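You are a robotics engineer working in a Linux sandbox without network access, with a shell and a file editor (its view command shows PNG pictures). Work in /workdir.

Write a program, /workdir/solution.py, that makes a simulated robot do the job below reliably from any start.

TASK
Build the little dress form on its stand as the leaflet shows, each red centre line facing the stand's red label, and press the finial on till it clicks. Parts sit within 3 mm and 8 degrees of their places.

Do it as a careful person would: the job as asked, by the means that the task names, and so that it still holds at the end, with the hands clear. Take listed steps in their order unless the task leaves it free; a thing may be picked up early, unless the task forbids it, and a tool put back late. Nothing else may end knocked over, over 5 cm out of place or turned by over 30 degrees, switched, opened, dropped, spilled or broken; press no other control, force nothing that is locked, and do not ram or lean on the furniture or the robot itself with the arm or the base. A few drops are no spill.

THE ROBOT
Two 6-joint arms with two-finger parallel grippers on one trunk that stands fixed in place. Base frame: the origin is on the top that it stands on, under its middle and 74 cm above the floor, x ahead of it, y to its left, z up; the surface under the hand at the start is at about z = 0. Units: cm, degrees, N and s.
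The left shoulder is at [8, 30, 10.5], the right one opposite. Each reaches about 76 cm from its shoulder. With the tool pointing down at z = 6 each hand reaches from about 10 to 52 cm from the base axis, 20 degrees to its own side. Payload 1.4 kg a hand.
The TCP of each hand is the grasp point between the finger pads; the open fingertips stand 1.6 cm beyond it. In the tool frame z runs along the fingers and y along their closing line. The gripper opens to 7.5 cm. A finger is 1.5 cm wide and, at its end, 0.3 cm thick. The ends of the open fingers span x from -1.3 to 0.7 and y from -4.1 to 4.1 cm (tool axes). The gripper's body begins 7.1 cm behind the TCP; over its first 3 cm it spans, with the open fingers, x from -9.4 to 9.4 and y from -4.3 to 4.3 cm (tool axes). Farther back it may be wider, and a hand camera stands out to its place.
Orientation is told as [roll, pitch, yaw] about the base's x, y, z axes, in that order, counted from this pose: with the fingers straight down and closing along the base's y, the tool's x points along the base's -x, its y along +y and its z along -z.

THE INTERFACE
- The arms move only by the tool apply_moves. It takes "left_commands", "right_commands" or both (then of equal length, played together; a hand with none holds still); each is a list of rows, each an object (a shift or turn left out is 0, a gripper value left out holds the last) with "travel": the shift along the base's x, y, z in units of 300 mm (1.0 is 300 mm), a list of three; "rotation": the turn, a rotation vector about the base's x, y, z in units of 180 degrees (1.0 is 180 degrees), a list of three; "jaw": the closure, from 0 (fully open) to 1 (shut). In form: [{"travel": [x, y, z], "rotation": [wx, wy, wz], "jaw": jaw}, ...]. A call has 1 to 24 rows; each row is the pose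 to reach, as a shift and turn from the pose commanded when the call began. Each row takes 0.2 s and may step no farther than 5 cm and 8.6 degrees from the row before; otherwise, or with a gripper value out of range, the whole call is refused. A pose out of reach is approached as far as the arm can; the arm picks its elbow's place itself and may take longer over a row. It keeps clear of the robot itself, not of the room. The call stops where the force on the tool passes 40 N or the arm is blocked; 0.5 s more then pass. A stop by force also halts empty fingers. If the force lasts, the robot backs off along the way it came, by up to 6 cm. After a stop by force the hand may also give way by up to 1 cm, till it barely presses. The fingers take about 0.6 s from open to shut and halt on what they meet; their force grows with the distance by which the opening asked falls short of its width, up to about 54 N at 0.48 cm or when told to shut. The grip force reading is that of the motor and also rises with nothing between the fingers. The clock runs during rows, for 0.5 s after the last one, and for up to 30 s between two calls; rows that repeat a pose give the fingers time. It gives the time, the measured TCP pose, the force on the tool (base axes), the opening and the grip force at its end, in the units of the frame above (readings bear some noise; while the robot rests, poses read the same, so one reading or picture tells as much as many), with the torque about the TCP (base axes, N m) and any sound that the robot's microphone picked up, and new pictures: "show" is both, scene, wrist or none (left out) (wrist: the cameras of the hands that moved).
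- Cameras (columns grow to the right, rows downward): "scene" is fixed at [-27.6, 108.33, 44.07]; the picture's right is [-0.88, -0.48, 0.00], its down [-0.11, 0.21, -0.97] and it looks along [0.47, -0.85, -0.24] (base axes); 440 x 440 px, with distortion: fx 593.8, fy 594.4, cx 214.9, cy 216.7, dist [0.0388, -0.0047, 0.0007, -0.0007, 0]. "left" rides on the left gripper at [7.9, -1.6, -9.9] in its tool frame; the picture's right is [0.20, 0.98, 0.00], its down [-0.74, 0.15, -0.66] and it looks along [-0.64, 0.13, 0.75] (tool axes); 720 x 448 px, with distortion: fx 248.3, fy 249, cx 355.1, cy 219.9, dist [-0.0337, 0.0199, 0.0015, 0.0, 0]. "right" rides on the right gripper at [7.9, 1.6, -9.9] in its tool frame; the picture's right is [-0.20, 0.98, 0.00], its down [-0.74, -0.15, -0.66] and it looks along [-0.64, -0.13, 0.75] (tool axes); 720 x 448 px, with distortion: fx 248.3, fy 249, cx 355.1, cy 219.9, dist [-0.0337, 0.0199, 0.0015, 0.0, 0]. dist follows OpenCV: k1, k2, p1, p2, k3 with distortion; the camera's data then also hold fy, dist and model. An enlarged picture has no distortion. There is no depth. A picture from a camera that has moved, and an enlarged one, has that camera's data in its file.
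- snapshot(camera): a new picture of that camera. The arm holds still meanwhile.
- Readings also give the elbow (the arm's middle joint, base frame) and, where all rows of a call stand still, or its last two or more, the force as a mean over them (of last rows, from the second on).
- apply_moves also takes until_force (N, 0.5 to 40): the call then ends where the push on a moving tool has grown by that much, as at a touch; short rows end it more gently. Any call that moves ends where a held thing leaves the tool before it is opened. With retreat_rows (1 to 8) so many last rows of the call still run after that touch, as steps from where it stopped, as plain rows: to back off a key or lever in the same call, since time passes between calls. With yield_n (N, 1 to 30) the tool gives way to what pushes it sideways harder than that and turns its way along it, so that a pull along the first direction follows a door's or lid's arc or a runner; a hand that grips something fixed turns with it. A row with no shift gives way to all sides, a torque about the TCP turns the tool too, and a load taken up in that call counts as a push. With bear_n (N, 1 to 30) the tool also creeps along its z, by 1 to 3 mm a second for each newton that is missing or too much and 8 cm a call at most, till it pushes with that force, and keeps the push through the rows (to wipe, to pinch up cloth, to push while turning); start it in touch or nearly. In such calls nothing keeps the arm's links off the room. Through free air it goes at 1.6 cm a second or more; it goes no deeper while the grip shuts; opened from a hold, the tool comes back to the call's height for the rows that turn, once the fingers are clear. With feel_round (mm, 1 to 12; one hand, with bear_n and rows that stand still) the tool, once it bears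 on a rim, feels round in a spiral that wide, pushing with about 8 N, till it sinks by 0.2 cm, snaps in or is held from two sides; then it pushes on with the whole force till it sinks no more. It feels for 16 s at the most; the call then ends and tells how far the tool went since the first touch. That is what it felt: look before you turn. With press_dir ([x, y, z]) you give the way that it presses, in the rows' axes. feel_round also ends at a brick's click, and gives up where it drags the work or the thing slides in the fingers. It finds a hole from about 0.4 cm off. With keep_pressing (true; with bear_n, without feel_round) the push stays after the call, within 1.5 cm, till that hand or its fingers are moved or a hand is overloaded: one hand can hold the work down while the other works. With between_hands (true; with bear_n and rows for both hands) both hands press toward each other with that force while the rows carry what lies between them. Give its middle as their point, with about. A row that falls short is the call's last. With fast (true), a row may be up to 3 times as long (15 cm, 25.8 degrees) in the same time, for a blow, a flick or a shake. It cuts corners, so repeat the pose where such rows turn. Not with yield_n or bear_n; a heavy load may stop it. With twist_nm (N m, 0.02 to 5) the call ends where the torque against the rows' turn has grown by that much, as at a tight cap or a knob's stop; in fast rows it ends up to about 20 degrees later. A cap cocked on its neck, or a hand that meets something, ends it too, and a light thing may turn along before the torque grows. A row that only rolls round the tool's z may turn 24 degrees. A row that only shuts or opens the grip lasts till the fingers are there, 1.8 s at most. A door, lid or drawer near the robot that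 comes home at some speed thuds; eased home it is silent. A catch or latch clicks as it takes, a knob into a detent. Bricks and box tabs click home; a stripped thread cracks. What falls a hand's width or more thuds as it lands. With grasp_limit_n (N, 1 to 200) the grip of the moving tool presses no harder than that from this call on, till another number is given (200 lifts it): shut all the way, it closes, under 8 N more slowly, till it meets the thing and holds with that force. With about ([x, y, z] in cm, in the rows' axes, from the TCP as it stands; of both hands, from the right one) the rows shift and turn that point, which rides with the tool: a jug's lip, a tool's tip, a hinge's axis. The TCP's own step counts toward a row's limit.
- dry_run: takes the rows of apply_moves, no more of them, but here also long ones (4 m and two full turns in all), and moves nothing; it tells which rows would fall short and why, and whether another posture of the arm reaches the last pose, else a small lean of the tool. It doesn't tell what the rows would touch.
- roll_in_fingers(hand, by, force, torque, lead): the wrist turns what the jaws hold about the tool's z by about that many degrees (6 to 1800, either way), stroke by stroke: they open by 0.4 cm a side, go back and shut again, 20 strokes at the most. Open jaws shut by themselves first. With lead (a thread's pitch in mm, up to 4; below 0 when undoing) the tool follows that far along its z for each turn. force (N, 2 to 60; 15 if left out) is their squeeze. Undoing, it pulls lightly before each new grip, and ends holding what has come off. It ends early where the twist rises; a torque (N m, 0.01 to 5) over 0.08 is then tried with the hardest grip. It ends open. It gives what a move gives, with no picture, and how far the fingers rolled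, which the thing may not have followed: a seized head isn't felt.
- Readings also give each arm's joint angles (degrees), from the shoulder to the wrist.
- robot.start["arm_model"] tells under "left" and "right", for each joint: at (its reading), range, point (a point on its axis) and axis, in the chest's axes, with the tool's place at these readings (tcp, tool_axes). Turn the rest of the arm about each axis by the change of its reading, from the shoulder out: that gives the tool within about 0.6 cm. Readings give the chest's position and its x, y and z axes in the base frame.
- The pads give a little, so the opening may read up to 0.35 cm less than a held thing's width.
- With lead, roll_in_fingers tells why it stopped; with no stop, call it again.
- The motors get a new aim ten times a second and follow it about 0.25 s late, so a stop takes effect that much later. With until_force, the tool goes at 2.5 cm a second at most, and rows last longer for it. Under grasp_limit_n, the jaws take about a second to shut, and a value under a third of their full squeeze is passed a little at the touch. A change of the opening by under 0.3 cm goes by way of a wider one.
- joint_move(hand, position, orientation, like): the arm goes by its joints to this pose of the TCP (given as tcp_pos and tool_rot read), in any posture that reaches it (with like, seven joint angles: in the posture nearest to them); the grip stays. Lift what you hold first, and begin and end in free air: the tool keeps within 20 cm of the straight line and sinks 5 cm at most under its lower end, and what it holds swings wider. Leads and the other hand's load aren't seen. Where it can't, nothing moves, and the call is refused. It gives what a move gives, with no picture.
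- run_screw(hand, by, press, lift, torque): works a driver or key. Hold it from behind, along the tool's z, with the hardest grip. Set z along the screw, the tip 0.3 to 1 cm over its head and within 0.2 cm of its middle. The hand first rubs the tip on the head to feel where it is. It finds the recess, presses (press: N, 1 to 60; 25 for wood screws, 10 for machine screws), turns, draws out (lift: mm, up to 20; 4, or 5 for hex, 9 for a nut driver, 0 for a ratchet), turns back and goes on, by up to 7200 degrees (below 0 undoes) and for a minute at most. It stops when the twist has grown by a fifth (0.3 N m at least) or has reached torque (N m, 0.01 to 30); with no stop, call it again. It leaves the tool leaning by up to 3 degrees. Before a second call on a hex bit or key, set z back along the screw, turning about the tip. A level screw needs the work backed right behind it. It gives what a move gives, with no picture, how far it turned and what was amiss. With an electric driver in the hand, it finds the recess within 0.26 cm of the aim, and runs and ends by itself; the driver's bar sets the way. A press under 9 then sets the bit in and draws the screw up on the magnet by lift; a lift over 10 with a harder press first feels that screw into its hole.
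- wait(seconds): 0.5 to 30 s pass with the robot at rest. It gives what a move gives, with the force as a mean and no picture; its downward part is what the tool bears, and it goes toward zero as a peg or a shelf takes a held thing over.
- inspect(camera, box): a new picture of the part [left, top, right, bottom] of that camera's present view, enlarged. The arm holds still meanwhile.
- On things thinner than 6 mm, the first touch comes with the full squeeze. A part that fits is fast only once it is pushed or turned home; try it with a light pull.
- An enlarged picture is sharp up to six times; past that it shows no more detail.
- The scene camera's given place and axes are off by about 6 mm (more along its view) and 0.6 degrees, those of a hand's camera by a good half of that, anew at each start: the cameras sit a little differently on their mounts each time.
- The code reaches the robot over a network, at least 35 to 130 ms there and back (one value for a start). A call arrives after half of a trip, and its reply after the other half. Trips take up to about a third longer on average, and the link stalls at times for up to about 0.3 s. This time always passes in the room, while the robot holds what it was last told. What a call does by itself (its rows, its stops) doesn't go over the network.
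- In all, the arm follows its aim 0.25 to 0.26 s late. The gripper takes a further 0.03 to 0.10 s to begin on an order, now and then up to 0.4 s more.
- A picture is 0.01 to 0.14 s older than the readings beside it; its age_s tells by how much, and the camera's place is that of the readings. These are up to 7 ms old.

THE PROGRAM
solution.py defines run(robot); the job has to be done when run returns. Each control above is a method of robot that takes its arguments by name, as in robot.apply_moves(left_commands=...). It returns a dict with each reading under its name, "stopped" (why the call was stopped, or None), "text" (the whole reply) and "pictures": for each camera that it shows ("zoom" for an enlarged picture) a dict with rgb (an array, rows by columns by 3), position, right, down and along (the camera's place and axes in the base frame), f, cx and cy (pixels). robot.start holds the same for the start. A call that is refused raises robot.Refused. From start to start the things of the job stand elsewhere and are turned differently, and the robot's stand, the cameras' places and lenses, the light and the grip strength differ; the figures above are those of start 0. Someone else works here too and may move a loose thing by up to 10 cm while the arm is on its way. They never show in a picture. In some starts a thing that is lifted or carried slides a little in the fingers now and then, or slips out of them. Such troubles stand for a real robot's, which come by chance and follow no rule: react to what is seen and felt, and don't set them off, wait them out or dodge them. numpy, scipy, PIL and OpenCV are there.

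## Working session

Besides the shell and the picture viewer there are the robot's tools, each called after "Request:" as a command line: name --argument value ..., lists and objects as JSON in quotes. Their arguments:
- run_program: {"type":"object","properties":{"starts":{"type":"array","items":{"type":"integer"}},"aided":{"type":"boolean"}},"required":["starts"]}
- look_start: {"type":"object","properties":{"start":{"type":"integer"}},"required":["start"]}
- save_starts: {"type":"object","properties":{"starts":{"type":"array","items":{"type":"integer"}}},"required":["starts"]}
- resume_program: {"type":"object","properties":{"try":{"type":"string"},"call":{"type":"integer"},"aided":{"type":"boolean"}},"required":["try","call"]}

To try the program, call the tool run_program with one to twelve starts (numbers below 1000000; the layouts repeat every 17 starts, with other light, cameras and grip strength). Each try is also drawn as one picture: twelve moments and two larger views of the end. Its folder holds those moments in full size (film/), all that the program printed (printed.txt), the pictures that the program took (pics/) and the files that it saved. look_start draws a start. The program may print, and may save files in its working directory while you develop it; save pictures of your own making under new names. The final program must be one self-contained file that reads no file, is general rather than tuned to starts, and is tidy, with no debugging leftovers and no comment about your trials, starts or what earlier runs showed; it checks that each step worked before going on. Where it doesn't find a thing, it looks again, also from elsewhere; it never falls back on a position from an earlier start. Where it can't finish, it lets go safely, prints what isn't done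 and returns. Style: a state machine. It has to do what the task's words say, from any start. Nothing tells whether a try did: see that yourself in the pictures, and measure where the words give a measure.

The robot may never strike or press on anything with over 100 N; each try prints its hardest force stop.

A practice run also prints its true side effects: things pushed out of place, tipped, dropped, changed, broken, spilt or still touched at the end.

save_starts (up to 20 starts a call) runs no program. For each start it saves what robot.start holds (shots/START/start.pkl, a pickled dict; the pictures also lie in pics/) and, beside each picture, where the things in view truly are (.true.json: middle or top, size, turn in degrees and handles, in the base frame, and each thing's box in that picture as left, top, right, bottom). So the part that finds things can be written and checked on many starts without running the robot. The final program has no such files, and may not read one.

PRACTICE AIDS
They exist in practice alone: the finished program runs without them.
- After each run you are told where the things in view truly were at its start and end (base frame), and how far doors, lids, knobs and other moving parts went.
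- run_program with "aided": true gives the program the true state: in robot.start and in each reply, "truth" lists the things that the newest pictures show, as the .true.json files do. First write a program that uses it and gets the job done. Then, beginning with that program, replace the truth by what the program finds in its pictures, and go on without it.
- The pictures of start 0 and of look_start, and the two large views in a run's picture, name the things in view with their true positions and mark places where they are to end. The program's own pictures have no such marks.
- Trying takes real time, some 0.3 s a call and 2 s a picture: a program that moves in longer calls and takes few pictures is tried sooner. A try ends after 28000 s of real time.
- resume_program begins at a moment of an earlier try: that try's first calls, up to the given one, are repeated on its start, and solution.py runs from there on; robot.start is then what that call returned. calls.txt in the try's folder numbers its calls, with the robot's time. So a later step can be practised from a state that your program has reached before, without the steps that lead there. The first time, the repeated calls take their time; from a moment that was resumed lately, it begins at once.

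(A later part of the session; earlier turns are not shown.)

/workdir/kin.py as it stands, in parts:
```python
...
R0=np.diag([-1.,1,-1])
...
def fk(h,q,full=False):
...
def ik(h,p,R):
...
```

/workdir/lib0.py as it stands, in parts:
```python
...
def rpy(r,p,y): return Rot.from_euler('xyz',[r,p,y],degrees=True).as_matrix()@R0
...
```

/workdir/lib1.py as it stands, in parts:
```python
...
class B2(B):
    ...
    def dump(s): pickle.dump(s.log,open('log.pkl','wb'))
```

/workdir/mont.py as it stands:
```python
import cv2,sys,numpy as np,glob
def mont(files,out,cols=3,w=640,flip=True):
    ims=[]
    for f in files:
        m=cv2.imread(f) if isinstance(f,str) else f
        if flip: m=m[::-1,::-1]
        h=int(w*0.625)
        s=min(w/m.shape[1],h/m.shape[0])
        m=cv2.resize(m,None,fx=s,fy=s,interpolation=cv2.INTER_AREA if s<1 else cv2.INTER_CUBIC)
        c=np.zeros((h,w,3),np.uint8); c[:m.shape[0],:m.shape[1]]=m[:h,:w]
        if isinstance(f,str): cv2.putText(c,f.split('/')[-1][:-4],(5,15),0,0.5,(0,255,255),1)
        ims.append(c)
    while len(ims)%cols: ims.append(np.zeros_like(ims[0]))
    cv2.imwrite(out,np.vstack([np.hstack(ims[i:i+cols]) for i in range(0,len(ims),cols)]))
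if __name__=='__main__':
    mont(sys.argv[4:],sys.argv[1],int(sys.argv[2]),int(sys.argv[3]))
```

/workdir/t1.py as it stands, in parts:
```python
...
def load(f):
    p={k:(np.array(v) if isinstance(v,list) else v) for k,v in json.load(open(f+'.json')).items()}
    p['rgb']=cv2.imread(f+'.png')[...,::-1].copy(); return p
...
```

View /workdir/v/a.png

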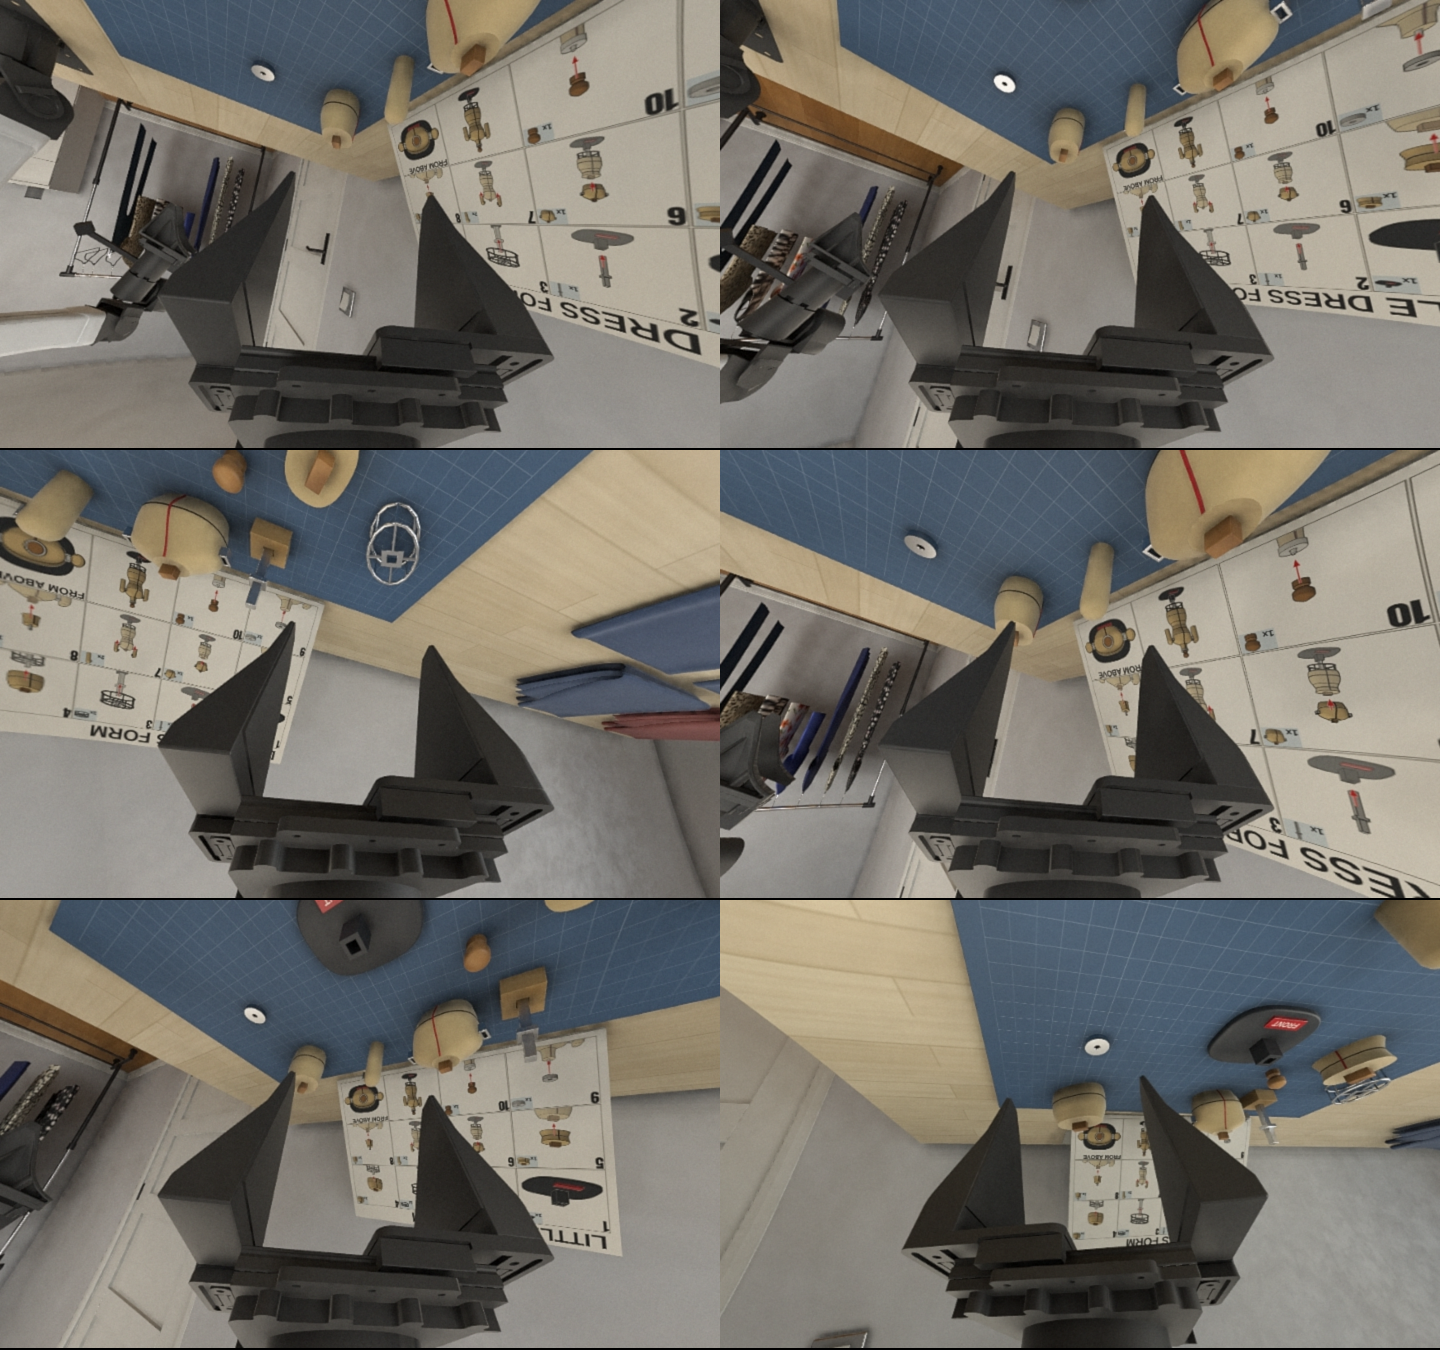

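```bash
cd /workdir; cat > grid.py <<'E'
import numpy as np, cv2, pickle
from scipy.spatial.transform import Rotation as Rot
from scipy import ndimage
from kin import *
def rv(w): return cv2.Rodrigues(np.asarray(w,float))[0]
def logR(R): return Rot.from_matrix(R).as_rotvec()
class View:
    def __init__(s,pic):
        s.rgb=pic['rgb']; s.f=np.array([pic['f'],pic.get('fy',pic['f'])]); s.c=np.array([pic['cx'],pic['cy']])
        s.dist=np.array(pic['dist']) if 'dist' in pic else None
        U,_,V=np.linalg.svd(np.c_[pic['right'],pic['down'],pic['along']]); s.R=U@V; s.p=np.array(pic['position'],float)
    def pix(s,C):
        xy=C[:,:2]/np.maximum(C[:,2:],1e-3)
        if s.dist is not None:
            k1,k2,p1,p2,k3=s.dist; x,y=xy.T; r2=np.minimum(x*x+y*y,4); g=1+r2*(k1+r2*(k2+r2*k3))
            xy=np.c_[x*g+2*p1*x*y+p2*(r2+2*x*x),y*g+p1*(r2+2*y*y)+2*p2*x*y]
        return xy*s.f+s.c
    def proj(s,P): return s.pix((np.atleast_2d(P)-s.p)@s.R)
    def rays(s,uv):
        xy=(uv-s.c)/s.f; C=np.c_[xy,np.ones(len(xy))]
        if s.dist is not None:
            for _ in range(8): C[:,:2]+=0.9*(uv-s.pix(C))/s.f
        return C
def samp(im,uv): return ndimage.map_coordinates(im,[uv[...,1],uv[...,0]],order=1,mode='nearest')
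def features(v):
    im=v.rgb.astype('f4'); sm=cv2.GaussianBlur(im,(0,0),0.9)
    blue=np.log((sm[...,2]+4)/(sm[...,0]+4))
    mask=(blue>0.25)
    inner=cv2.erode(mask.astype('u1'),np.ones((7,7),'u1'))>0
    g=cv2.GaussianBlur(np.log(im[...,0]+im[...,1]+10),(0,0),1.0)
    xx=cv2.Sobel(g,cv2.CV_32F,2,0)/4; yy=cv2.Sobel(g,cv2.CV_32F,0,2)/4; xy=cv2.Sobel(g,cv2.CV_32F,1,1)/4
    a=(xx-yy)/2; m=np.hypot(a,xy); st=m-(xx+yy)/2
    w=np.maximum(st,0)*inner
    A=cv2.GaussianBlur(-a*w,(0,0),2.5); B=cv2.GaussianBlur(-xy*w,(0,0),2.5); M=cv2.GaussianBlur(m*w,(0,0),2.5)
    def peaks(resp,val,ang,ok):
        y,x=np.nonzero(ok); uv=np.c_[x,y].astype(float); n=np.c_[np.cos(ang[y,x]),np.sin(ang[y,x])]
        c=resp[y,x]; l=samp(resp,uv-n); r=samp(resp,uv+n); k=(c>=l)&(c>r)
        off=np.clip(.5*(l-r)/np.minimum(l+r-2*c,-1e-9),-.6,.6)
        uv=(uv+n*off[:,None])[k]; n=n[k]
        C=v.rays(uv); T=v.rays(uv+np.c_[-n[:,1],n[:,0]]); N=np.cross(C,T); N/=np.linalg.norm(N,axis=1)[:,None]
        return uv,C,N
    if inner.sum()<200: return None
    thr=max(0.004,3*np.median(np.abs(xx+yy)[inner]))
    G=peaks(st,st,np.arctan2(B,A)/2,inner&(st>thr)&(np.hypot(A,B)>0.6*M))
    lum=np.log(sm[...,0]+sm[...,1]+10)
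    gx=cv2.Sobel(sm[...,0],cv2.CV_32F,1,0)/8; gy=cv2.Sobel(sm[...,0],cv2.CV_32F,0,1)/8; mag=np.hypot(gx,gy)
    near=(cv2.dilate(inner.astype('u1'),np.ones((11,11),'u1'))>0)&~inner
    E=peaks(mag,mag,np.arctan2(cv2.GaussianBlur(gx*gy*2,(0,0),2),cv2.GaussianBlur(gx*gx-gy*gy,(0,0),2))/2,near&(mag>5))
    return G,E
def hit(C,R,p,z=0.6):
    D=C@R.T; t=(z-p[2])/np.minimum(D[:,2],-1e-3); return p+D*t[:,None],t
def fitgrid(v,org,verbose=False):
    F=features(v)
    if F is None: return None
    (uv,C,N),(ue,Ce,Ne)=F
    R,p=v.R.copy(),v.p.copy()
    P,t=hit(C,R,p); k=(np.abs(P[:,0]-org[0])<26)&(np.abs(P[:,1]-org[1])<41); uv,C,N=uv[k],C[k],N[k]
    if len(C)<100: return None
    for sig in (.12,.08,.05,.04,.03,.03,.03,.03):
        W=N@R.T; ax=(np.abs(W[:,1])<np.abs(W[:,0])).astype(int); e=W[np.arange(len(W)),ax]
        J=np.cross(W,np.eye(3)[ax]); w=1/(1+(e/sig)**2)**2
        R=rv(-np.linalg.solve((J.T*w)@J+np.eye(3)*.1,(J.T*w)@e))@R
    good=np.abs(e)<.08
    C,ax,uv=C[good],1-ax[good],uv[good]; i=np.arange(len(C))
    # height and phase
    def amp(R,hs):
        D=C@R.T; u=D[i,ax]/np.maximum(-D[:,2],1e-2)
        E=np.exp(1j*np.pi*hs[:,None]*u[None]); return E[:,ax==0].sum(1),E[:,ax==1].sum(1)
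    hs=p[2]-.6+np.arange(-3,3,.1); best=None
    for a in np.arange(-2,2.1)*.008:
        for b in np.arange(-2,2.1)*.008:
            R2=rv([a,b,0])@R; s0,s1=amp(R2,hs); sc=np.abs(s0)+np.abs(s1); j=sc.argmax()
            if best is None or sc[j]>best[0]: best=(sc[j],R2,hs[j],np.angle([s0[j],s1[j]]))
    _,R,hh,ph=best
    o=np.array(org)-[19-2,34-2]
    xy=o-ph/np.pi; xy+=2*np.round((p[:2]-xy)/2); p=np.r_[xy,hh+.6]
    def resid(C,ax,val,R,p):
        n=len(C); i=np.arange(n); Q=np.zeros((n,3)); Q[i,ax]=val-p[ax]; Q[:,2]=.6-p[2]
        d=np.eye(3)[1-ax]; M=np.cross(Q,d); D=C@R.T; sc=v.f[0]/np.linalg.norm((M@R)[:,:2],axis=1)
        return (M*D).sum(1)*sc, np.c_[np.cross(D,M),-np.cross(d,D)]*sc[:,None]
    def refine(R,p,sigs):
        for sig in sigs:
            P,t=hit(C,R,p); val=o[ax]+2*np.round((P[i,ax]-o[ax])/2)
            e,J=resid(C,ax,val,R,p); w=1/(1+(e/sig)**2)**2
            H=(J.T*w)@J+np.diag([10,10,10,.1,.1,.1]); d=-np.linalg.solve(H,(J.T*w)@e); R=rv(d[:3])@R; p=p+d[3:]
        return R,p,e,H
    R,p,e,H=refine(R,p,(2,2,1.5,1,1,.7,.7,.5,.5,.5,.5))
    P,t=hit(Ce,R,p); W=Ne@R.T; P2,_=hit(C,R,p)
    sh=[]
    for a,half in((0,19),(1,34)):
        k=np.abs(W[:,1-a])<.06; sc=[]
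        for s in range(-3,4):
            d=np.abs(np.abs(P[k,a]+2*s-org[a])-half)
            out=((np.abs(P2[:,a]+2*s-org[a])>half-1.7)&(np.abs(e)<.6)).sum()
            sc.append((d<.7).sum()-out-3*(p[a]+2*s-v.p[a])**2)
        sh.append(2*(np.argmax(sc)-3))
    p[:2]+=sh
    return dict(R=R,p=p,n=len(C),inl=(np.abs(e)<.6).mean(),rms=np.sqrt(np.mean(e[np.abs(e)<1]**2)),H=H,uv=uv,e=e,ue=ue,P=hit(C,R,p)[0],ax=ax,Pe=hit(Ce,R,p)[0])
if __name__=='__main__':
    import time
    np.set_printoptions(precision=2,suppress=True,linewidth=200)
    L=pickle.load(open('runs/006_start11/log.pkl','rb')); out=[]
    for n,l in enumerate(L):
        v=View(l['pic']); t=time.time(); r=fitgrid(v,(35.6,8)); out.append(r)
        if r is None: print(n,None); continue
        if l['tag']=='rand': print(n,l['h'][0],r['n'],'%.2f %.2f'%(r['inl'],r['rms']),'rot(tool)',np.degrees(logR(r['R']@v.R.T))@rpy(*l['rd'][l['h']+'_tool_rot']) if 0 else np.degrees(logR(r['R']@v.R.T)),'dp',r['p']-v.p,np.sqrt(np.diag(np.linalg.inv(r['H'])))[3:]*10*.3)
    pickle.dump(out,open('g006.pkl','wb'))
E
time python3 grid.py
```

```text
0 l 788 1.00 0.16 rot(tool) [-1.55  1.35 -0.89] dp [-0.33  0.3   0.06] [0.21 0.17 0.25]
1 l 1404 0.99 0.22 rot(tool) [-0.38  2.33 -0.3 ] dp [-0.25  0.16 -0.06] [0.09 0.11 0.08]
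2 l 2176 0.99 0.21 rot(tool) [-1.29  1.96 -0.49] dp [-0.26 -0.05  0.07] [0.08 0.08 0.07]
3 l 1039 0.98 0.18 rot(tool) [-0.8   1.96 -1.01] dp [-0.22  0.07  0.15] [0.25 0.2  0.21]
4 l 2699 0.33 0.45 rot(tool) [-4.01  1.91 -0.41] dp [-0.41  0.69  1.19] [0.13 0.1  0.09]
5 l 564 0.96 0.23 rot(tool) [-0.92  1.92 -0.52] dp [-0.34  0.08  0.03] [0.29 0.23 0.16]
6 l 2209 0.43 0.46 rot(tool) [-5.5   1.61 -0.64] dp [0.31 1.27 0.36] [0.27 0.13 0.16]
7 l 1387 0.99 0.20 rot(tool) [-2.21  1.05 -0.99] dp [ 0.02 -0.16  0.34] [0.11 0.09 0.11]
8 l 1908 0.99 0.21 rot(tool) [-2.5   0.75 -0.54] dp [-0.04 -0.14  0.23] [0.07 0.07 0.06]
9 l 1558 0.98 0.23 rot(tool) [-1.23  1.92 -0.96] dp [-0.16  0.03  0.25] [0.12 0.11 0.09]
10 l 3352 0.34 0.45 rot(tool) [-4.44  1.89  0.04] dp [-0.18  0.88  1.36] [0.13 0.11 0.07]
11 l 1781 1.00 0.20 rot(tool) [-1.4   2.01  0.03] dp [-0.21  0.36 -0.16] [0.06 0.07 0.04]
12 l 2086 1.00 0.16 rot(tool) [-1.11  1.85 -1.01] dp [-0.16  0.34 -0.01] [0.07 0.06 0.08]
13 l 3449 0.98 0.23 rot(tool) [-2.17  1.67 -0.21] dp [ 0.12 -0.12  0.42] [0.07 0.04 0.03]
14 l 3742 0.99 0.20 rot(tool) [-0.1   2.72 -0.16] dp [0.09 0.07 0.22] [0.05 0.04 0.05]
15 l 2632 0.99 0.19 rot(tool) [-1.71  1.33 -0.66] dp [-0.23 -0.26  0.14] [0.09 0.08 0.07]
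16 l 2207 0.99 0.20 rot(tool) [-2.75  0.08 -0.57] dp [-0.14 -0.18 -0.  ] [0.05 0.05 0.06]
17 l 1936 0.99 0.17 rot(tool) [-1.42  1.78 -0.81] dp [-0.14  0.28  0.05] [0.1  0.08 0.08]
18 l 3107 0.98 0.22 rot(tool) [-1.09  2.25 -0.29] dp [0.01 0.21 0.11] [0.09 0.06 0.04]
19 l 1402 0.99 0.18 rot(tool) [-0.64  2.13 -1.01] dp [-0.2   0.01  0.23] [0.12 0.1  0.1 ]
20 l 2024 0.99 0.20 rot(tool) [-0.83  1.97 -1.57] dp [-0.17  0.05  0.13] [0.05 0.06 0.06]
21 l 2270 0.99 0.21 rot(tool) [-0.46  2.43  0.35] dp [-0.1   0.29 -0.1 ] [0.08 0.07 0.04]
22 l 2988 0.35 0.48 rot(tool) [0.34 5.86 0.38] dp [1.28 0.73 1.9 ] [0.19 0.17 0.09]
23 l 1500 0.99 0.22 rot(tool) [-0.9   2.22 -0.43] dp [-0.19  0.07 -0.  ] [0.12 0.11 0.07]
24 l 1106 0.98 0.19 rot(tool) [-1.53  1.25 -1.02] dp [-0.41 -0.06 -0.03] [0.08 0.1  0.1 ]
25 l 3066 0.29 0.44 rot(tool) [2.11 3.68 0.67] dp [-1.88 -3.3   2.31] [0.12 0.13 0.08]
26 l 1377 0.98 0.21 rot(tool) [-2.57  0.59 -0.79] dp [ 0.09 -0.16  0.37] [0.12 0.08 0.11]
27 l 1407 0.99 0.20 rot(tool) [-1.29  1.35 -0.97] dp [-0.33  0.03  0.  ] [0.07 0.1  0.09]
28 l 3331 0.98 0.22 rot(tool) [-1.5  1.9 -0.6] dp [-0.07 -0.11  0.34] [0.05 0.04 0.04]
29 l 823 0.99 0.18 rot(tool) [-1.2   1.71 -0.93] dp [-0.25  0.3  -0.09] [0.21 0.24 0.27]
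78 r 1933 1.00 0.17 rot(tool) [-0.11 -1.77  3.25] dp [ 0.11 -0.66  0.2 ] [0.09 0.1  0.09]
79 r 1760 1.00 0.19 rot(tool) [-1.99 -2.64  2.68] dp [ 0.02 -0.7  -0.27] [0.07 0.07 0.07]
80 r 2869 0.99 0.20 rot(tool) [-1.81 -1.09  3.5 ] dp [-0.72 -0.57  0.08] [0.05 0.06 0.06]
81 r 1684 0.99 0.22 rot(tool) [-2.63  0.58  2.88] dp [-1.1  -0.03 -0.08] [0.08 0.08 0.09]
82 r 779 1.00 0.18 rot(tool) [-1.57 -2.84  2.75] dp [-0.08 -0.74 -0.29] [0.26 0.26 0.28]
83 r 2264 0.99 0.19 rot(tool) [-3.78 -0.39  2.41] dp [-0.92 -0.27 -0.67] [0.04 0.05 0.05]
84 r 1019 1.00 0.17 rot(tool) [-0.93 -2.44  2.88] dp [-0.21 -0.65 -0.03] [0.14 0.17 0.23]
85 r 3714 0.99 0.21 rot(tool) [-2.4  -1.7   3.34] dp [-0.48 -0.65 -0.34] [0.04 0.04 0.04]
86 r 2283 1.00 0.19 rot(tool) [ 0.21 -2.65  2.88] dp [ 0.43 -0.52  0.09] [0.06 0.06 0.06]
87 r 1303 0.99 0.21 rot(tool) [-1.83 -2.61  2.6 ] dp [-0.03 -0.79 -0.18] [0.08 0.07 0.09]
88 r 1388 0.98 0.22 rot(tool) [-0.63 -2.28  2.94] dp [ 0.1  -0.77  0.01] [0.14 0.15 0.12]
89 r 590 1.00 0.17 rot(tool) [-0.52 -2.69  2.77] dp [ 0.31 -0.54 -0.15] [0.26 0.25 0.21]
90 r 3063 1.00 0.18 rot(tool) [ 0.14 -1.42  3.62] dp [ 0.34 -0.45  0.28] [0.05 0.06 0.04]
91 r 1444 0.99 0.20 rot(tool) [-0.55 -2.87  2.48] dp [ 0.26 -0.62  0.03] [0.11 0.09 0.09]
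92 r 1992 1.00 0.18 rot(tool) [-0.17 -2.61  2.91] dp [ 0.32 -0.51  0.09] [0.07 0.06 0.06]
93 r 2737 1.00 0.19 rot(tool) [-1.88 -0.51  3.33] dp [-0.93 -0.25  0.11] [0.08 0.06 0.06]
94 r 2281 0.99 0.20 rot(tool) [-1.55 -2.07  3.17] dp [-0.27 -0.68  0.05] [0.07 0.07 0.07]
95 r 2488 0.99 0.22 rot(tool) [-3.24 -2.23  2.63] dp [-0.34 -0.73 -0.53] [0.04 0.05 0.05]
96 r 3081 0.99 0.19 rot(tool) [-2.86 -0.13  3.22] dp [-1.01 -0.24 -0.26] [0.05 0.04 0.05]
97 r 936 1.00 0.19 rot(tool) [-0.77 -2.56  3.04] dp [ 0.17 -0.45 -0.11] [0.19 0.2  0.16]
98 r 1464 0.98 0.19 rot(tool) [-2.83 -1.61  2.79] dp [-0.71 -0.59 -0.05] [0.13 0.13 0.18]
99 r 1171 0.99 0.17 rot(tool) [-1.37 -2.01  2.83] dp [-0.45 -0.68 -0.02] [0.11 0.11 0.23]
100 r 2099 1.00 0.18 rot(tool) [-0.19 -2.13  2.9 ] dp [ 0.26 -0.61  0.18] [0.07 0.08 0.06]
101 r 2886 1.00 0.19 rot(tool) [-2.31 -1.57  3.15] dp [-0.54 -0.6  -0.05] [0.07 0.06 0.06]
102 r 952 1.00 0.18 rot(tool) [-0.24 -3.04  2.55] dp [ 0.4  -0.42 -0.17] [0.16 0.13 0.13]
103 r 1068 1.00 0.17 rot(tool) [-1.18 -2.29  3.04] dp [ 0.02 -0.69 -0.08] [0.16 0.15 0.16]
104 r 993 0.99 0.16 rot(tool) [-0.95 -2.71  2.67] dp [-0.19 -0.66 -0.15] [0.14 0.16 0.22]
105 r 1621 1.00 0.17 rot(tool) [-0.15 -2.82  2.43] dp [ 0.25 -0.67  0.05] [0.09 0.09 0.09]
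106 r 1170 1.00 0.18 rot(tool) [-0.8  -2.36  2.86] dp [-0.08 -0.73  0.08] [0.15 0.15 0.15]
107 r 2935 0.99 0.20 rot(tool) [-3.08 -2.05  2.7 ] dp [-0.45 -0.69 -0.28] [0.04 0.04 0.05]
real	0m12.405s
user	0m11.943s
sys	0m0.636s
```

```bash
cd /workdir; cat > t3.py <<'E'
from grid import *
from scipy.optimize import least_squares
np.set_printoptions(precision=2,suppress=True,linewidth=200)
L=pickle.load(open('runs/006_start11/log.pkl','rb')); G=pickle.load(open('g006.pkl','rb'))
def rpy(r,p,y): return Rot.from_euler('xyz',[r,p,y],degrees=True).as_matrix()@R0
for h in('left','right'):
    D=[]
    for l,g in zip(L,G):
        if l['h']==h and g['inl']>.9:
            v=View(l['pic']); q=np.delete(l['rd'][h+'_joint angles'],2); D.append((v,q,g,l))
    # nominal mount
    M=[]
    for v,q,g,l in D:
        p=np.array(l['rd'][h+'_tcp_pos']); R=rpy(*l['rd'][h+'_tool_rot']); M.append(np.r_[(v.p-p)@R,np.degrees(logR(R.T@v.R)),fk(h,q)[0]-p])
    M=np.array(M); print('mount',M.mean(0),M.std(0))
    cp=M.mean(0)[:3]; cR=rv(np.radians(M.mean(0)[3:6]))
    Dr=[d for d in D if d[3]['tag']=='rand']
    def tq(q):
        def U(q):
            p,R,pts=fk(h,q,True); return pts[1][2]*1.0+pts[2][2]*1.0+ (p+R@[-4.4,0,-11])[2]*1.0
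        return np.array([(U(q+np.eye(6)[i]*.01)-U(q))/np.radians(.01) for i in range(6)])
    def res(x,D,mode):
        out=[]
        for v,q,g,l in D:
            R=v.R@cR.T; q=ik(h,v.p-R@cp,R)
            dq=x[:6]*mode[0]+x[12:18]*tq(q)/30*mode[1]
            p,R=fk(h,q+dq); p=p+R@(x[6:9]+cp)+x[18:21]*mode[2]; R=R@rv(np.radians(x[9:12]))@cR
            out.append(np.r_[np.degrees(logR(g['R']@R.T)),(g['p']-p)*3])
        return np.array(out)
    for mode in((1,0,0),(1,1,0),(1,1,1)):
        s=least_squares(lambda x:np.r_[res(x,Dr,mode).ravel(),x*.02],np.zeros(21)); r=res(s.x,Dr,mode)
        print(h,mode,'off',s.x[:6],'mount',s.x[6:12],'sag',s.x[12:18],'base',s.x[18:],'\n   rms deg',r[:,:3].std(0),'mm',r[:,3:].std(0)/.3)
    # per-picture joint residual
    for v,q,g,l in D[:30]+D[30::3]:
        R=v.R@cR.T; q=ik(h,v.p-R@cp,R)
        Rt=g['R']@cR.T@rv(np.radians(s.x[9:12])).T; qt=ik(h,g['p']-Rt@(cp+s.x[6:9])-s.x[18:],Rt)
        if h=='left': print(l['tag'],q,qt-q,(qt-q)-s.x[:6]-s.x[12:18]*tq(q)/30)
E
python3 t3.py
```

```text
mount [  7.85  -1.68  -9.93 -34.33 -27.93  74.65   0.     0.01   0.  ] [0.02 0.02 0.02 0.04 0.03 0.03 0.02 0.03 0.02]
left (1, 0, 0) off [-1.2   0.22 -0.06  0.82 -2.36 -0.42] mount [-0.1  -0.26 -0.06  0.36  0.06  0.48] sag [0. 0. 0. 0. 0. 0.] base [0. 0. 0.] 
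   rms deg [0.26 0.17 0.15] mm [0.78 0.66 0.78]
left (1, 1, 0) off [-1.2   0.08  2.25  0.55 -2.38 -0.42] mount [-0.14 -0.26 -0.13  0.33  0.05  0.48] sag [ 0.   -0.05  1.15 -0.49 -0.21  0.  ] base [0. 0. 0.] 
   rms deg [0.24 0.16 0.15] mm [0.78 0.65 0.75]
left (1, 1, 1) off [-0.81 -0.24  2.94  0.11 -2.5  -0.24] mount [-0.13 -0.36 -0.15  0.05  0.06  0.33] sag [-0.   -0.12  1.24 -1.18 -0.5   0.  ] base [0.21 0.21 0.13] 
   rms deg [0.24 0.1  0.15] mm [0.43 0.59 0.72]
rand [ 18.12   5.96  86.41  56.31  58.43 -40.7 ] [-0.95  0.03  0.42  0.67 -2.56 -0.36] [-0.14  0.01 -0.21  0.31 -0.1  -0.11]
rand [ 48.07  -3.6   92.42  74.73  82.05 -24.86] [-0.7   0.18  0.92  0.17 -2.15 -0.09] [ 0.12  0.22  0.16 -0.08  0.34  0.16]
rand [ 33.3   -9.46  98.11  74.95  84.55 -17.49] [-0.55 -0.07  0.84  0.14 -2.32 -0.08] [ 0.26  0.01  0.07 -0.11  0.18  0.17]
rand [ 31.99   6.44  70.73  72.8   77.23 -20.94] [-0.52  0.27  0.26  0.76 -2.22 -0.17] [ 0.29  0.27 -0.54  0.4   0.27  0.08]
rand [ 34.89  -9.03  82.83  82.25  72.36 -34.03] [-0.63 -0.01  0.76  0.34 -2.14  0.01] [ 0.19  0.08 -0.15  0.03  0.34  0.26]
rand [  5.28 -21.38 110.57  59.78  99.34  15.09] [-1.03 -0.12  0.53  0.34 -2.94 -0.25] [-0.22  0.01 -0.11 -0.03 -0.42 -0.01]
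rand [  2.22  -5.29  97.55  68.03  85.96 -12.17] [-0.93 -0.13  0.51  0.29 -2.83 -0.22] [-0.12 -0.08 -0.2   0.01 -0.33  0.02]
rand [30.61 -1.29 79.35 74.99 95.68 12.02] [-0.67 -0.32  1.06  0.22 -2.48 -0.23] [ 0.14 -0.29  0.25 -0.12  0.03  0.01]
rand [ 30.89  17.06  76.8   74.12  76.49 -46.97] [-1.04  0.19  0.59  0.31 -2.39 -0.21] [-0.23  0.12 -0.18  0.1   0.09  0.03]
rand [ 28.52  22.16  74.7   54.77  74.96 -25.72] [-0.83  0.2   0.52  0.54 -2.47 -0.45] [-0.01  0.09 -0.09  0.19  0.01 -0.21]
rand [20.7  -2.35 94.58 78.02 92.93 16.85] [-0.78 -0.05  0.6   0.2  -2.67 -0.23] [ 0.04 -0.01 -0.2   0.01 -0.16  0.02]
rand [ 55.1   -0.74  94.13  75.44 111.21  62.02] [-0.72  0.05  1.02  0.28 -2.33 -0.14] [0.09 0.08 0.24 0.07 0.21 0.1 ]
rand [ 19.38 -26.8  108.76  76.08  85.48 -12.76] [-0.4  -0.26  0.73  0.19 -2.26  0.11] [ 0.41 -0.09 -0.07 -0.11  0.24  0.35]
rand [ -8.33 -16.04 113.15  60.97  67.25 -43.46] [-1.21  0.03  0.39  0.31 -3.17 -0.37] [-0.4   0.14 -0.28  0.02 -0.7  -0.12]
rand [ 25.93  13.62  77.84  62.26  77.06 -24.  ] [-0.97  0.1   0.56  0.44 -2.59 -0.4 ] [-0.16  0.04 -0.09  0.1  -0.11 -0.15]
rand [37.99 25.02 58.07 81.69 89.33 -1.68] [-0.9  -0.21  1.35 -0.06 -2.41 -0.25] [-0.09 -0.31  0.52 -0.3   0.09 -0.01]
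rand [ 39.46 -10.86  86.91  74.25  97.38  12.48] [-0.57 -0.09  0.81  0.43 -2.31 -0.17] [ 0.24  0.   -0.01  0.07  0.2   0.07]
rand [ 32.01 -19.49 118.33  44.82 110.88  25.79] [-0.76 -0.03  0.8   0.13 -2.71 -0.61] [ 0.05  0.08  0.26 -0.27 -0.18 -0.36]
rand [ 49.51  19.53  73.75  79.87  87.93 -21.61] [-0.97  0.06  1.14 -0.   -2.17 -0.06] [-0.16 -0.02  0.33 -0.17  0.33  0.19]
rand [ 38.1    9.11  73.62  81.56  82.64 -25.95] [-0.61  0.17  0.71  0.31 -2.25 -0.13] [ 0.21  0.16 -0.13  0.06  0.24  0.11]
rand [ 21.37 -35.17 119.97  65.24  61.98 -39.27] [-0.6  -0.2   0.77  0.23 -2.43 -0.19] [ 0.21  0.    0.07 -0.12  0.03  0.06]
rand [ -5.    -9.31 102.07  61.81  92.7    4.56] [-0.94 -0.02  0.34  0.44 -2.94 -0.18] [-0.12  0.05 -0.31  0.12 -0.43  0.06]
rand [ 25.28 -33.24 120.21  59.89  72.32 -24.46] [-0.94 -0.22  0.84  0.22 -2.47 -0.35] [-0.12 -0.03  0.19 -0.16  0.01 -0.11]
rand [ 29.47 -26.82 117.29  68.27 102.07  28.9 ] [-0.87 -0.22  0.78  0.23 -2.54 -0.26] [-0.05 -0.06  0.08 -0.06 -0.02 -0.02]
rand [ 27.56  24.98  54.94  71.21  64.42 -39.07] [-0.71 -0.04  0.93  0.28 -2.4  -0.28] [ 0.1  -0.15  0.16 -0.06  0.07 -0.03]
step [34.74 -6.82 91.63 65.82 86.74 -4.48] [-0.69 -0.03  0.79  0.36 -2.38 -0.27] [ 0.13  0.03  0.09 -0.    0.12 -0.02]
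step [34.57 -6.82 91.62 65.83 86.7  -4.54] [-0.51  0.    0.75  0.38 -2.33 -0.21] [0.3  0.06 0.05 0.02 0.17 0.03]
step [34.53 -6.84 91.66 65.8  86.72 -4.57] [-0.54  0.05  0.67  0.42 -2.35 -0.25] [ 0.27  0.1  -0.02  0.07  0.15 -0.01]
step [34.53 -6.72 91.58 65.79 86.73 -4.56] [-0.55  0.01  0.7   0.43 -2.36 -0.27] [ 0.26  0.06  0.    0.07  0.14 -0.02]
step [34.36 -6.54 91.46 65.79 86.7  -4.71] [-0.54  0.08  0.62  0.47 -2.34 -0.25] [ 0.27  0.13 -0.07  0.11  0.16 -0.  ]
step [34.42 -6.54 91.46 65.78 86.72 -4.69] [-0.61  0.04  0.67  0.44 -2.36 -0.28] [ 0.21  0.09 -0.02  0.09  0.14 -0.03]
step [34.72 -6.95 91.72 65.8  86.77 -4.58] [-0.79  0.17  0.61  0.43 -2.38 -0.28] [ 0.03  0.22 -0.08  0.07  0.11 -0.04]
step [35.12 -7.28 92.15 65.66 86.91 -4.24] [-0.85  0.11  0.66  0.45 -2.44 -0.33] [-0.04  0.16 -0.03  0.09  0.06 -0.09]
step [34.94 -7.2  92.16 65.6  86.86 -4.3 ] [-0.64  0.03  0.66  0.45 -2.36 -0.25] [ 0.17  0.09 -0.03  0.09  0.13 -0.01]
step [34.44 -7.21 92.1  65.67 86.89 -4.69] [-0.65  0.    0.76  0.37 -2.38 -0.27] [ 0.16  0.06  0.06  0.01  0.12 -0.02]
step [34.23 -7.41 92.33 65.56 86.82 -4.9 ] [-0.56  0.04  0.71  0.38 -2.32 -0.24] [0.25 0.1  0.02 0.02 0.17 0.  ]
step [34.68 -7.32 92.23 65.53 86.87 -4.62] [-0.8  -0.03  0.76  0.38 -2.33 -0.3 ] [ 0.01  0.03  0.07  0.02  0.17 -0.06]
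step [35.23 -7.04 91.87 65.57 86.97 -4.16] [-0.79  0.04  0.69  0.42 -2.41 -0.28] [ 0.02  0.09  0.    0.06  0.09 -0.03]
step [34.92 -7.04 91.85 65.57 86.9  -4.25] [-0.53  0.02  0.73  0.39 -2.35 -0.25] [ 0.29  0.08  0.04  0.03  0.14 -0.  ]
step [34.67 -6.76 90.55 66.29 86.84 -4.34] [-0.49  0.03  0.71  0.38 -2.25 -0.19] [0.32 0.09 0.   0.02 0.25 0.05]
step [34.75 -6.8  90.6  66.24 86.89 -4.31] [-0.6  -0.01  0.75  0.36 -2.32 -0.26] [ 0.21  0.04  0.05 -0.    0.18 -0.02]
step [34.76 -6.82 91.53 65.92 86.88 -4.29] [-0.61  0.03  0.68  0.44 -2.31 -0.27] [ 0.2   0.08 -0.01  0.08  0.19 -0.03]
step [34.88 -6.86 92.33 65.3  86.91 -4.26] [-0.74 -0.04  0.82  0.36 -2.35 -0.31] [ 0.07  0.02  0.13  0.01  0.15 -0.07]
mount [  7.93   1.66  -9.97 -29.51 -36.19  96.82   0.01  -0.03   0.  ] [0.02 0.03 0.02 0.03 0.05 0.02 0.04 0.04 0.03]
right (1, 0, 0) off [ 0.36  0.49 -0.78  0.83  0.13 -1.87] mount [ 0.65  0.01 -0.21  0.85 -0.65 -1.86] sag [0. 0. 0. 0. 0. 0.] base [0. 0. 0.] 
   rms deg [0.37 0.15 0.16] mm [0.86 0.79 1.23]
right (1, 1, 0) off [ 0.39  0.02 -1.61  0.64  0.17 -1.85] mount [ 0.63 -0.01 -0.2   0.78 -0.59 -1.83] sag [ 0.   -0.18 -0.51 -0.8   0.46  0.  ] base [0. 0. 0.] 
   rms deg [0.33 0.11 0.16] mm [0.81 0.73 1.14]
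right (1, 1, 1) off [ 0.09  0.07 -1.42  0.56  0.23 -1.99] mount [ 0.65 -0.15 -0.28  0.59 -0.68 -1.94] sag [-0.   -0.15 -0.42 -1.63 -0.    0.  ] base [-0.14  0.27 -0.07] 
   rms deg [0.32 0.12 0.16] mm [0.55 0.6  1.1 ]
```

```bash
cd /workdir; cat > t4.py <<'E'
from grid import *
from scipy.optimize import least_squares
np.set_printoptions(precision=2,suppress=True,linewidth=200)
L=pickle.load(open('runs/006_start11/log.pkl','rb')); G=pickle.load(open('g006.pkl','rb'))
def rpy(r,p,y): return Rot.from_euler('xyz',[r,p,y],degrees=True).as_matrix()@R0
for h in('left','right'):
    D=[]
    for l,g in zip(L,G):
        if l['h']==h and g['inl']>.9 and l['tag']=='rand':
            v=View(l['pic']); D.append((v,g,l))
    M=np.array([np.r_[(v.p-l['rd'][h+'_tcp_pos'])@rpy(*l['rd'][h+'_tool_rot']),logR(rpy(*l['rd'][h+'_tool_rot']).T@v.R)] for v,g,l in D]).mean(0)
    cp=M[:3]; cR=rv(M[3:])
    Q=[ik(h,v.p-v.R@cR.T@cp,v.R@cR.T) for v,g,l in D]; qm=np.mean(Q,0)
    def res(x,mode):
        out=[]
        for (v,g,l),q in zip(D,Q):
            dq=x[:6]+x[12:18]*np.radians(q-qm)*mode[0]+x[24:30]*np.radians(q-qm)**2*mode[2]
            p,R=fk(h,q+dq); p=p+R@(x[6:9]+cp); R=R@rv(np.radians(x[9:12]))@cR
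            B=rv(np.radians(x[21:24])*mode[1]); p=B@p+x[18:21]*mode[1]; R=B@R
            out.append(np.r_[np.degrees(logR(g['R']@R.T)),(g['p']-p)*3])
        return np.array(out)
    for mode in((0,1,0),(1,0,0),(1,1,0),(1,1,1)):
        s=least_squares(lambda x:np.r_[res(x,mode).ravel(),x*.05],np.zeros(30)); r=res(s.x,mode)
        print(h,mode,'off',s.x[:6],'mount',s.x[6:12],'lin',s.x[12:18],'base',s.x[18:24],'\n   rms deg',r[:,:3].std(0),'mm',r[:,3:].std(0)/.3)
for s in range(0,17,2):
    st=pickle.load(open(f'shots/{s}/start.pkl','rb')); o=[]
    for h in('left','right'):
        v=View(st['pictures'][h]); R=rpy(*st[h+'_tool_rot']); o.append(np.r_[(v.p-st[h+'_tcp_pos'])@R,np.degrees(logR(R.T@v.R)),v.f[0],v.c])
    print(s,*o)
E
python3 t4.py; python3 -c "
import cv2,numpy as np
from mont import mont
mont([f'shots/{s}/pics/000_left.png' for s in (0,1,2,3,6,8,10,12,15)],'v/a.png',3,560,flip=False)"
```

```text
left (0, 1, 0) off [-0.64  0.49  0.11  0.88 -3.26 -0.17] mount [-0.13 -0.33 -0.21  0.05  0.11  0.25] lin [ 0. -0.  0. -0. -0. -0.] base [ 0.71  0.42 -0.52  0.45 -0.84  0.32] 
   rms deg [0.09 0.11 0.12] mm [0.31 0.46 0.42]
left (1, 0, 0) off [-1.18  0.08  0.41  0.29 -2.42 -0.4 ] mount [-0.13 -0.26 -0.22  0.32  0.27  0.46] lin [-0.14 -0.01 -0.28  0.23  0.29 -0.21] base [0. 0. 0. 0. 0. 0.] 
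   rms deg [0.24 0.15 0.14] mm [0.75 0.63 0.82]
left (1, 1, 0) off [-0.65  0.49  0.28  0.8  -3.26 -0.17] mount [-0.09 -0.35 -0.15  0.02  0.15  0.24] lin [-0.05  0.26 -0.06 -0.32 -0.13 -0.13] base [ 0.78  0.4  -0.4   0.36 -0.97  0.29] 
   rms deg [0.08 0.06 0.1 ] mm [0.27 0.44 0.36]
left (1, 1, 1) off [-0.65  0.53  0.27  0.84 -3.21 -0.17] mount [-0.1  -0.35 -0.15  0.03  0.09  0.25] lin [-0.1   0.25 -0.07 -0.31 -0.24 -0.09] base [ 0.78  0.39 -0.39  0.34 -0.98  0.28] 
   rms deg [0.07 0.07 0.1 ] mm [0.24 0.43 0.36]
right (0, 1, 0) off [-0.11  0.94 -0.86  0.93 -0.52 -1.86] mount [ 0.52 -0.16 -0.46  0.42 -0.32 -1.81] lin [-0. -0.  0. -0. -0. -0.] base [ 0.23  0.08 -0.66 -0.17 -1.19  0.01] 
   rms deg [0.11 0.08 0.13] mm [0.35 0.59 0.44]
right (1, 0, 0) off [ 0.41  0.38 -0.76  0.63  0.12 -1.83] mount [ 0.7  -0.01 -0.25  0.79 -0.38 -1.81] lin [-0.13  0.52  0.17 -0.18  0.35 -0.17] base [0. 0. 0. 0. 0. 0.] 
   rms deg [0.35 0.11 0.17] mm [0.73 0.78 1.15]
right (1, 1, 0) off [-0.08  1.01 -0.86  1.12 -0.35 -1.85] mount [ 0.57 -0.15 -0.34  0.42 -0.45 -1.8 ] lin [-0.1   0.24 -0.05 -0.34 -0.43  0.01] base [ 0.27  0.16 -0.49  0.04 -1.28  0.07] 
   rms deg [0.07 0.06 0.12] mm [0.28 0.55 0.39]
right (1, 1, 1) off [-0.09  1.02 -0.85  1.12 -0.37 -1.86] mount [ 0.57 -0.16 -0.34  0.42 -0.45 -1.81] lin [-0.1   0.24 -0.07 -0.37 -0.45 -0.01] base [ 0.27  0.17 -0.49  0.05 -1.29  0.07] 
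   rms deg [0.07 0.06 0.12] mm [0.28 0.55 0.38]
0 [  7.95  -1.73  -9.94 -34.38 -27.92  74.65 248.3  355.1  219.9 ] [  7.98   1.65  -9.96 -29.5  -36.23  96.78 248.3  355.1  219.9 ]
2 [  7.82  -1.65  -9.95 -34.38 -28.05  74.79 248.3  355.1  219.9 ] [  7.92   1.58  -9.95 -29.55 -36.41  96.97 248.3  355.1  219.9 ]
4 [  7.92  -1.73  -9.93 -34.34 -27.93  74.8  248.3  355.1  219.9 ] [  7.96   1.63  -9.97 -29.53 -36.27  96.8  248.3  355.1  219.9 ]
6 [  7.99  -1.64  -9.98 -34.43 -28.    74.62 248.3  355.1  219.9 ] [  7.94   1.73  -9.94 -29.58 -36.34  96.74 248.3  355.1  219.9 ]
8 [  7.96  -1.64  -9.96 -34.32 -27.87  74.66 248.3  355.1  219.9 ] [  7.9    1.72  -9.94 -29.47 -36.12  96.78 248.3  355.1  219.9 ]
10 [  7.83  -1.69  -9.99 -34.36 -27.83  74.71 248.3  355.1  219.9 ] [  7.88   1.61  -9.97 -29.47 -36.16  96.92 248.3  355.1  219.9 ]
12 [  7.85  -1.64  -9.96 -34.21 -27.91  74.78 248.3  355.1  219.9 ] [  7.9    1.59  -9.96 -29.34 -36.25  96.9  248.3  355.1  219.9 ]
14 [  7.96  -1.57 -10.   -34.29 -27.91  74.64 248.3  355.1  219.9 ] [  7.86   1.67  -9.98 -29.48 -36.19  96.76 248.3  355.1  219.9 ]
16 [  7.88  -1.57  -9.97 -34.4  -27.9   74.66 248.3  355.1  219.9 ] [  7.86   1.64  -9.96 -29.54 -36.18  96.81 248.3  355.1  219.9 ]
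```

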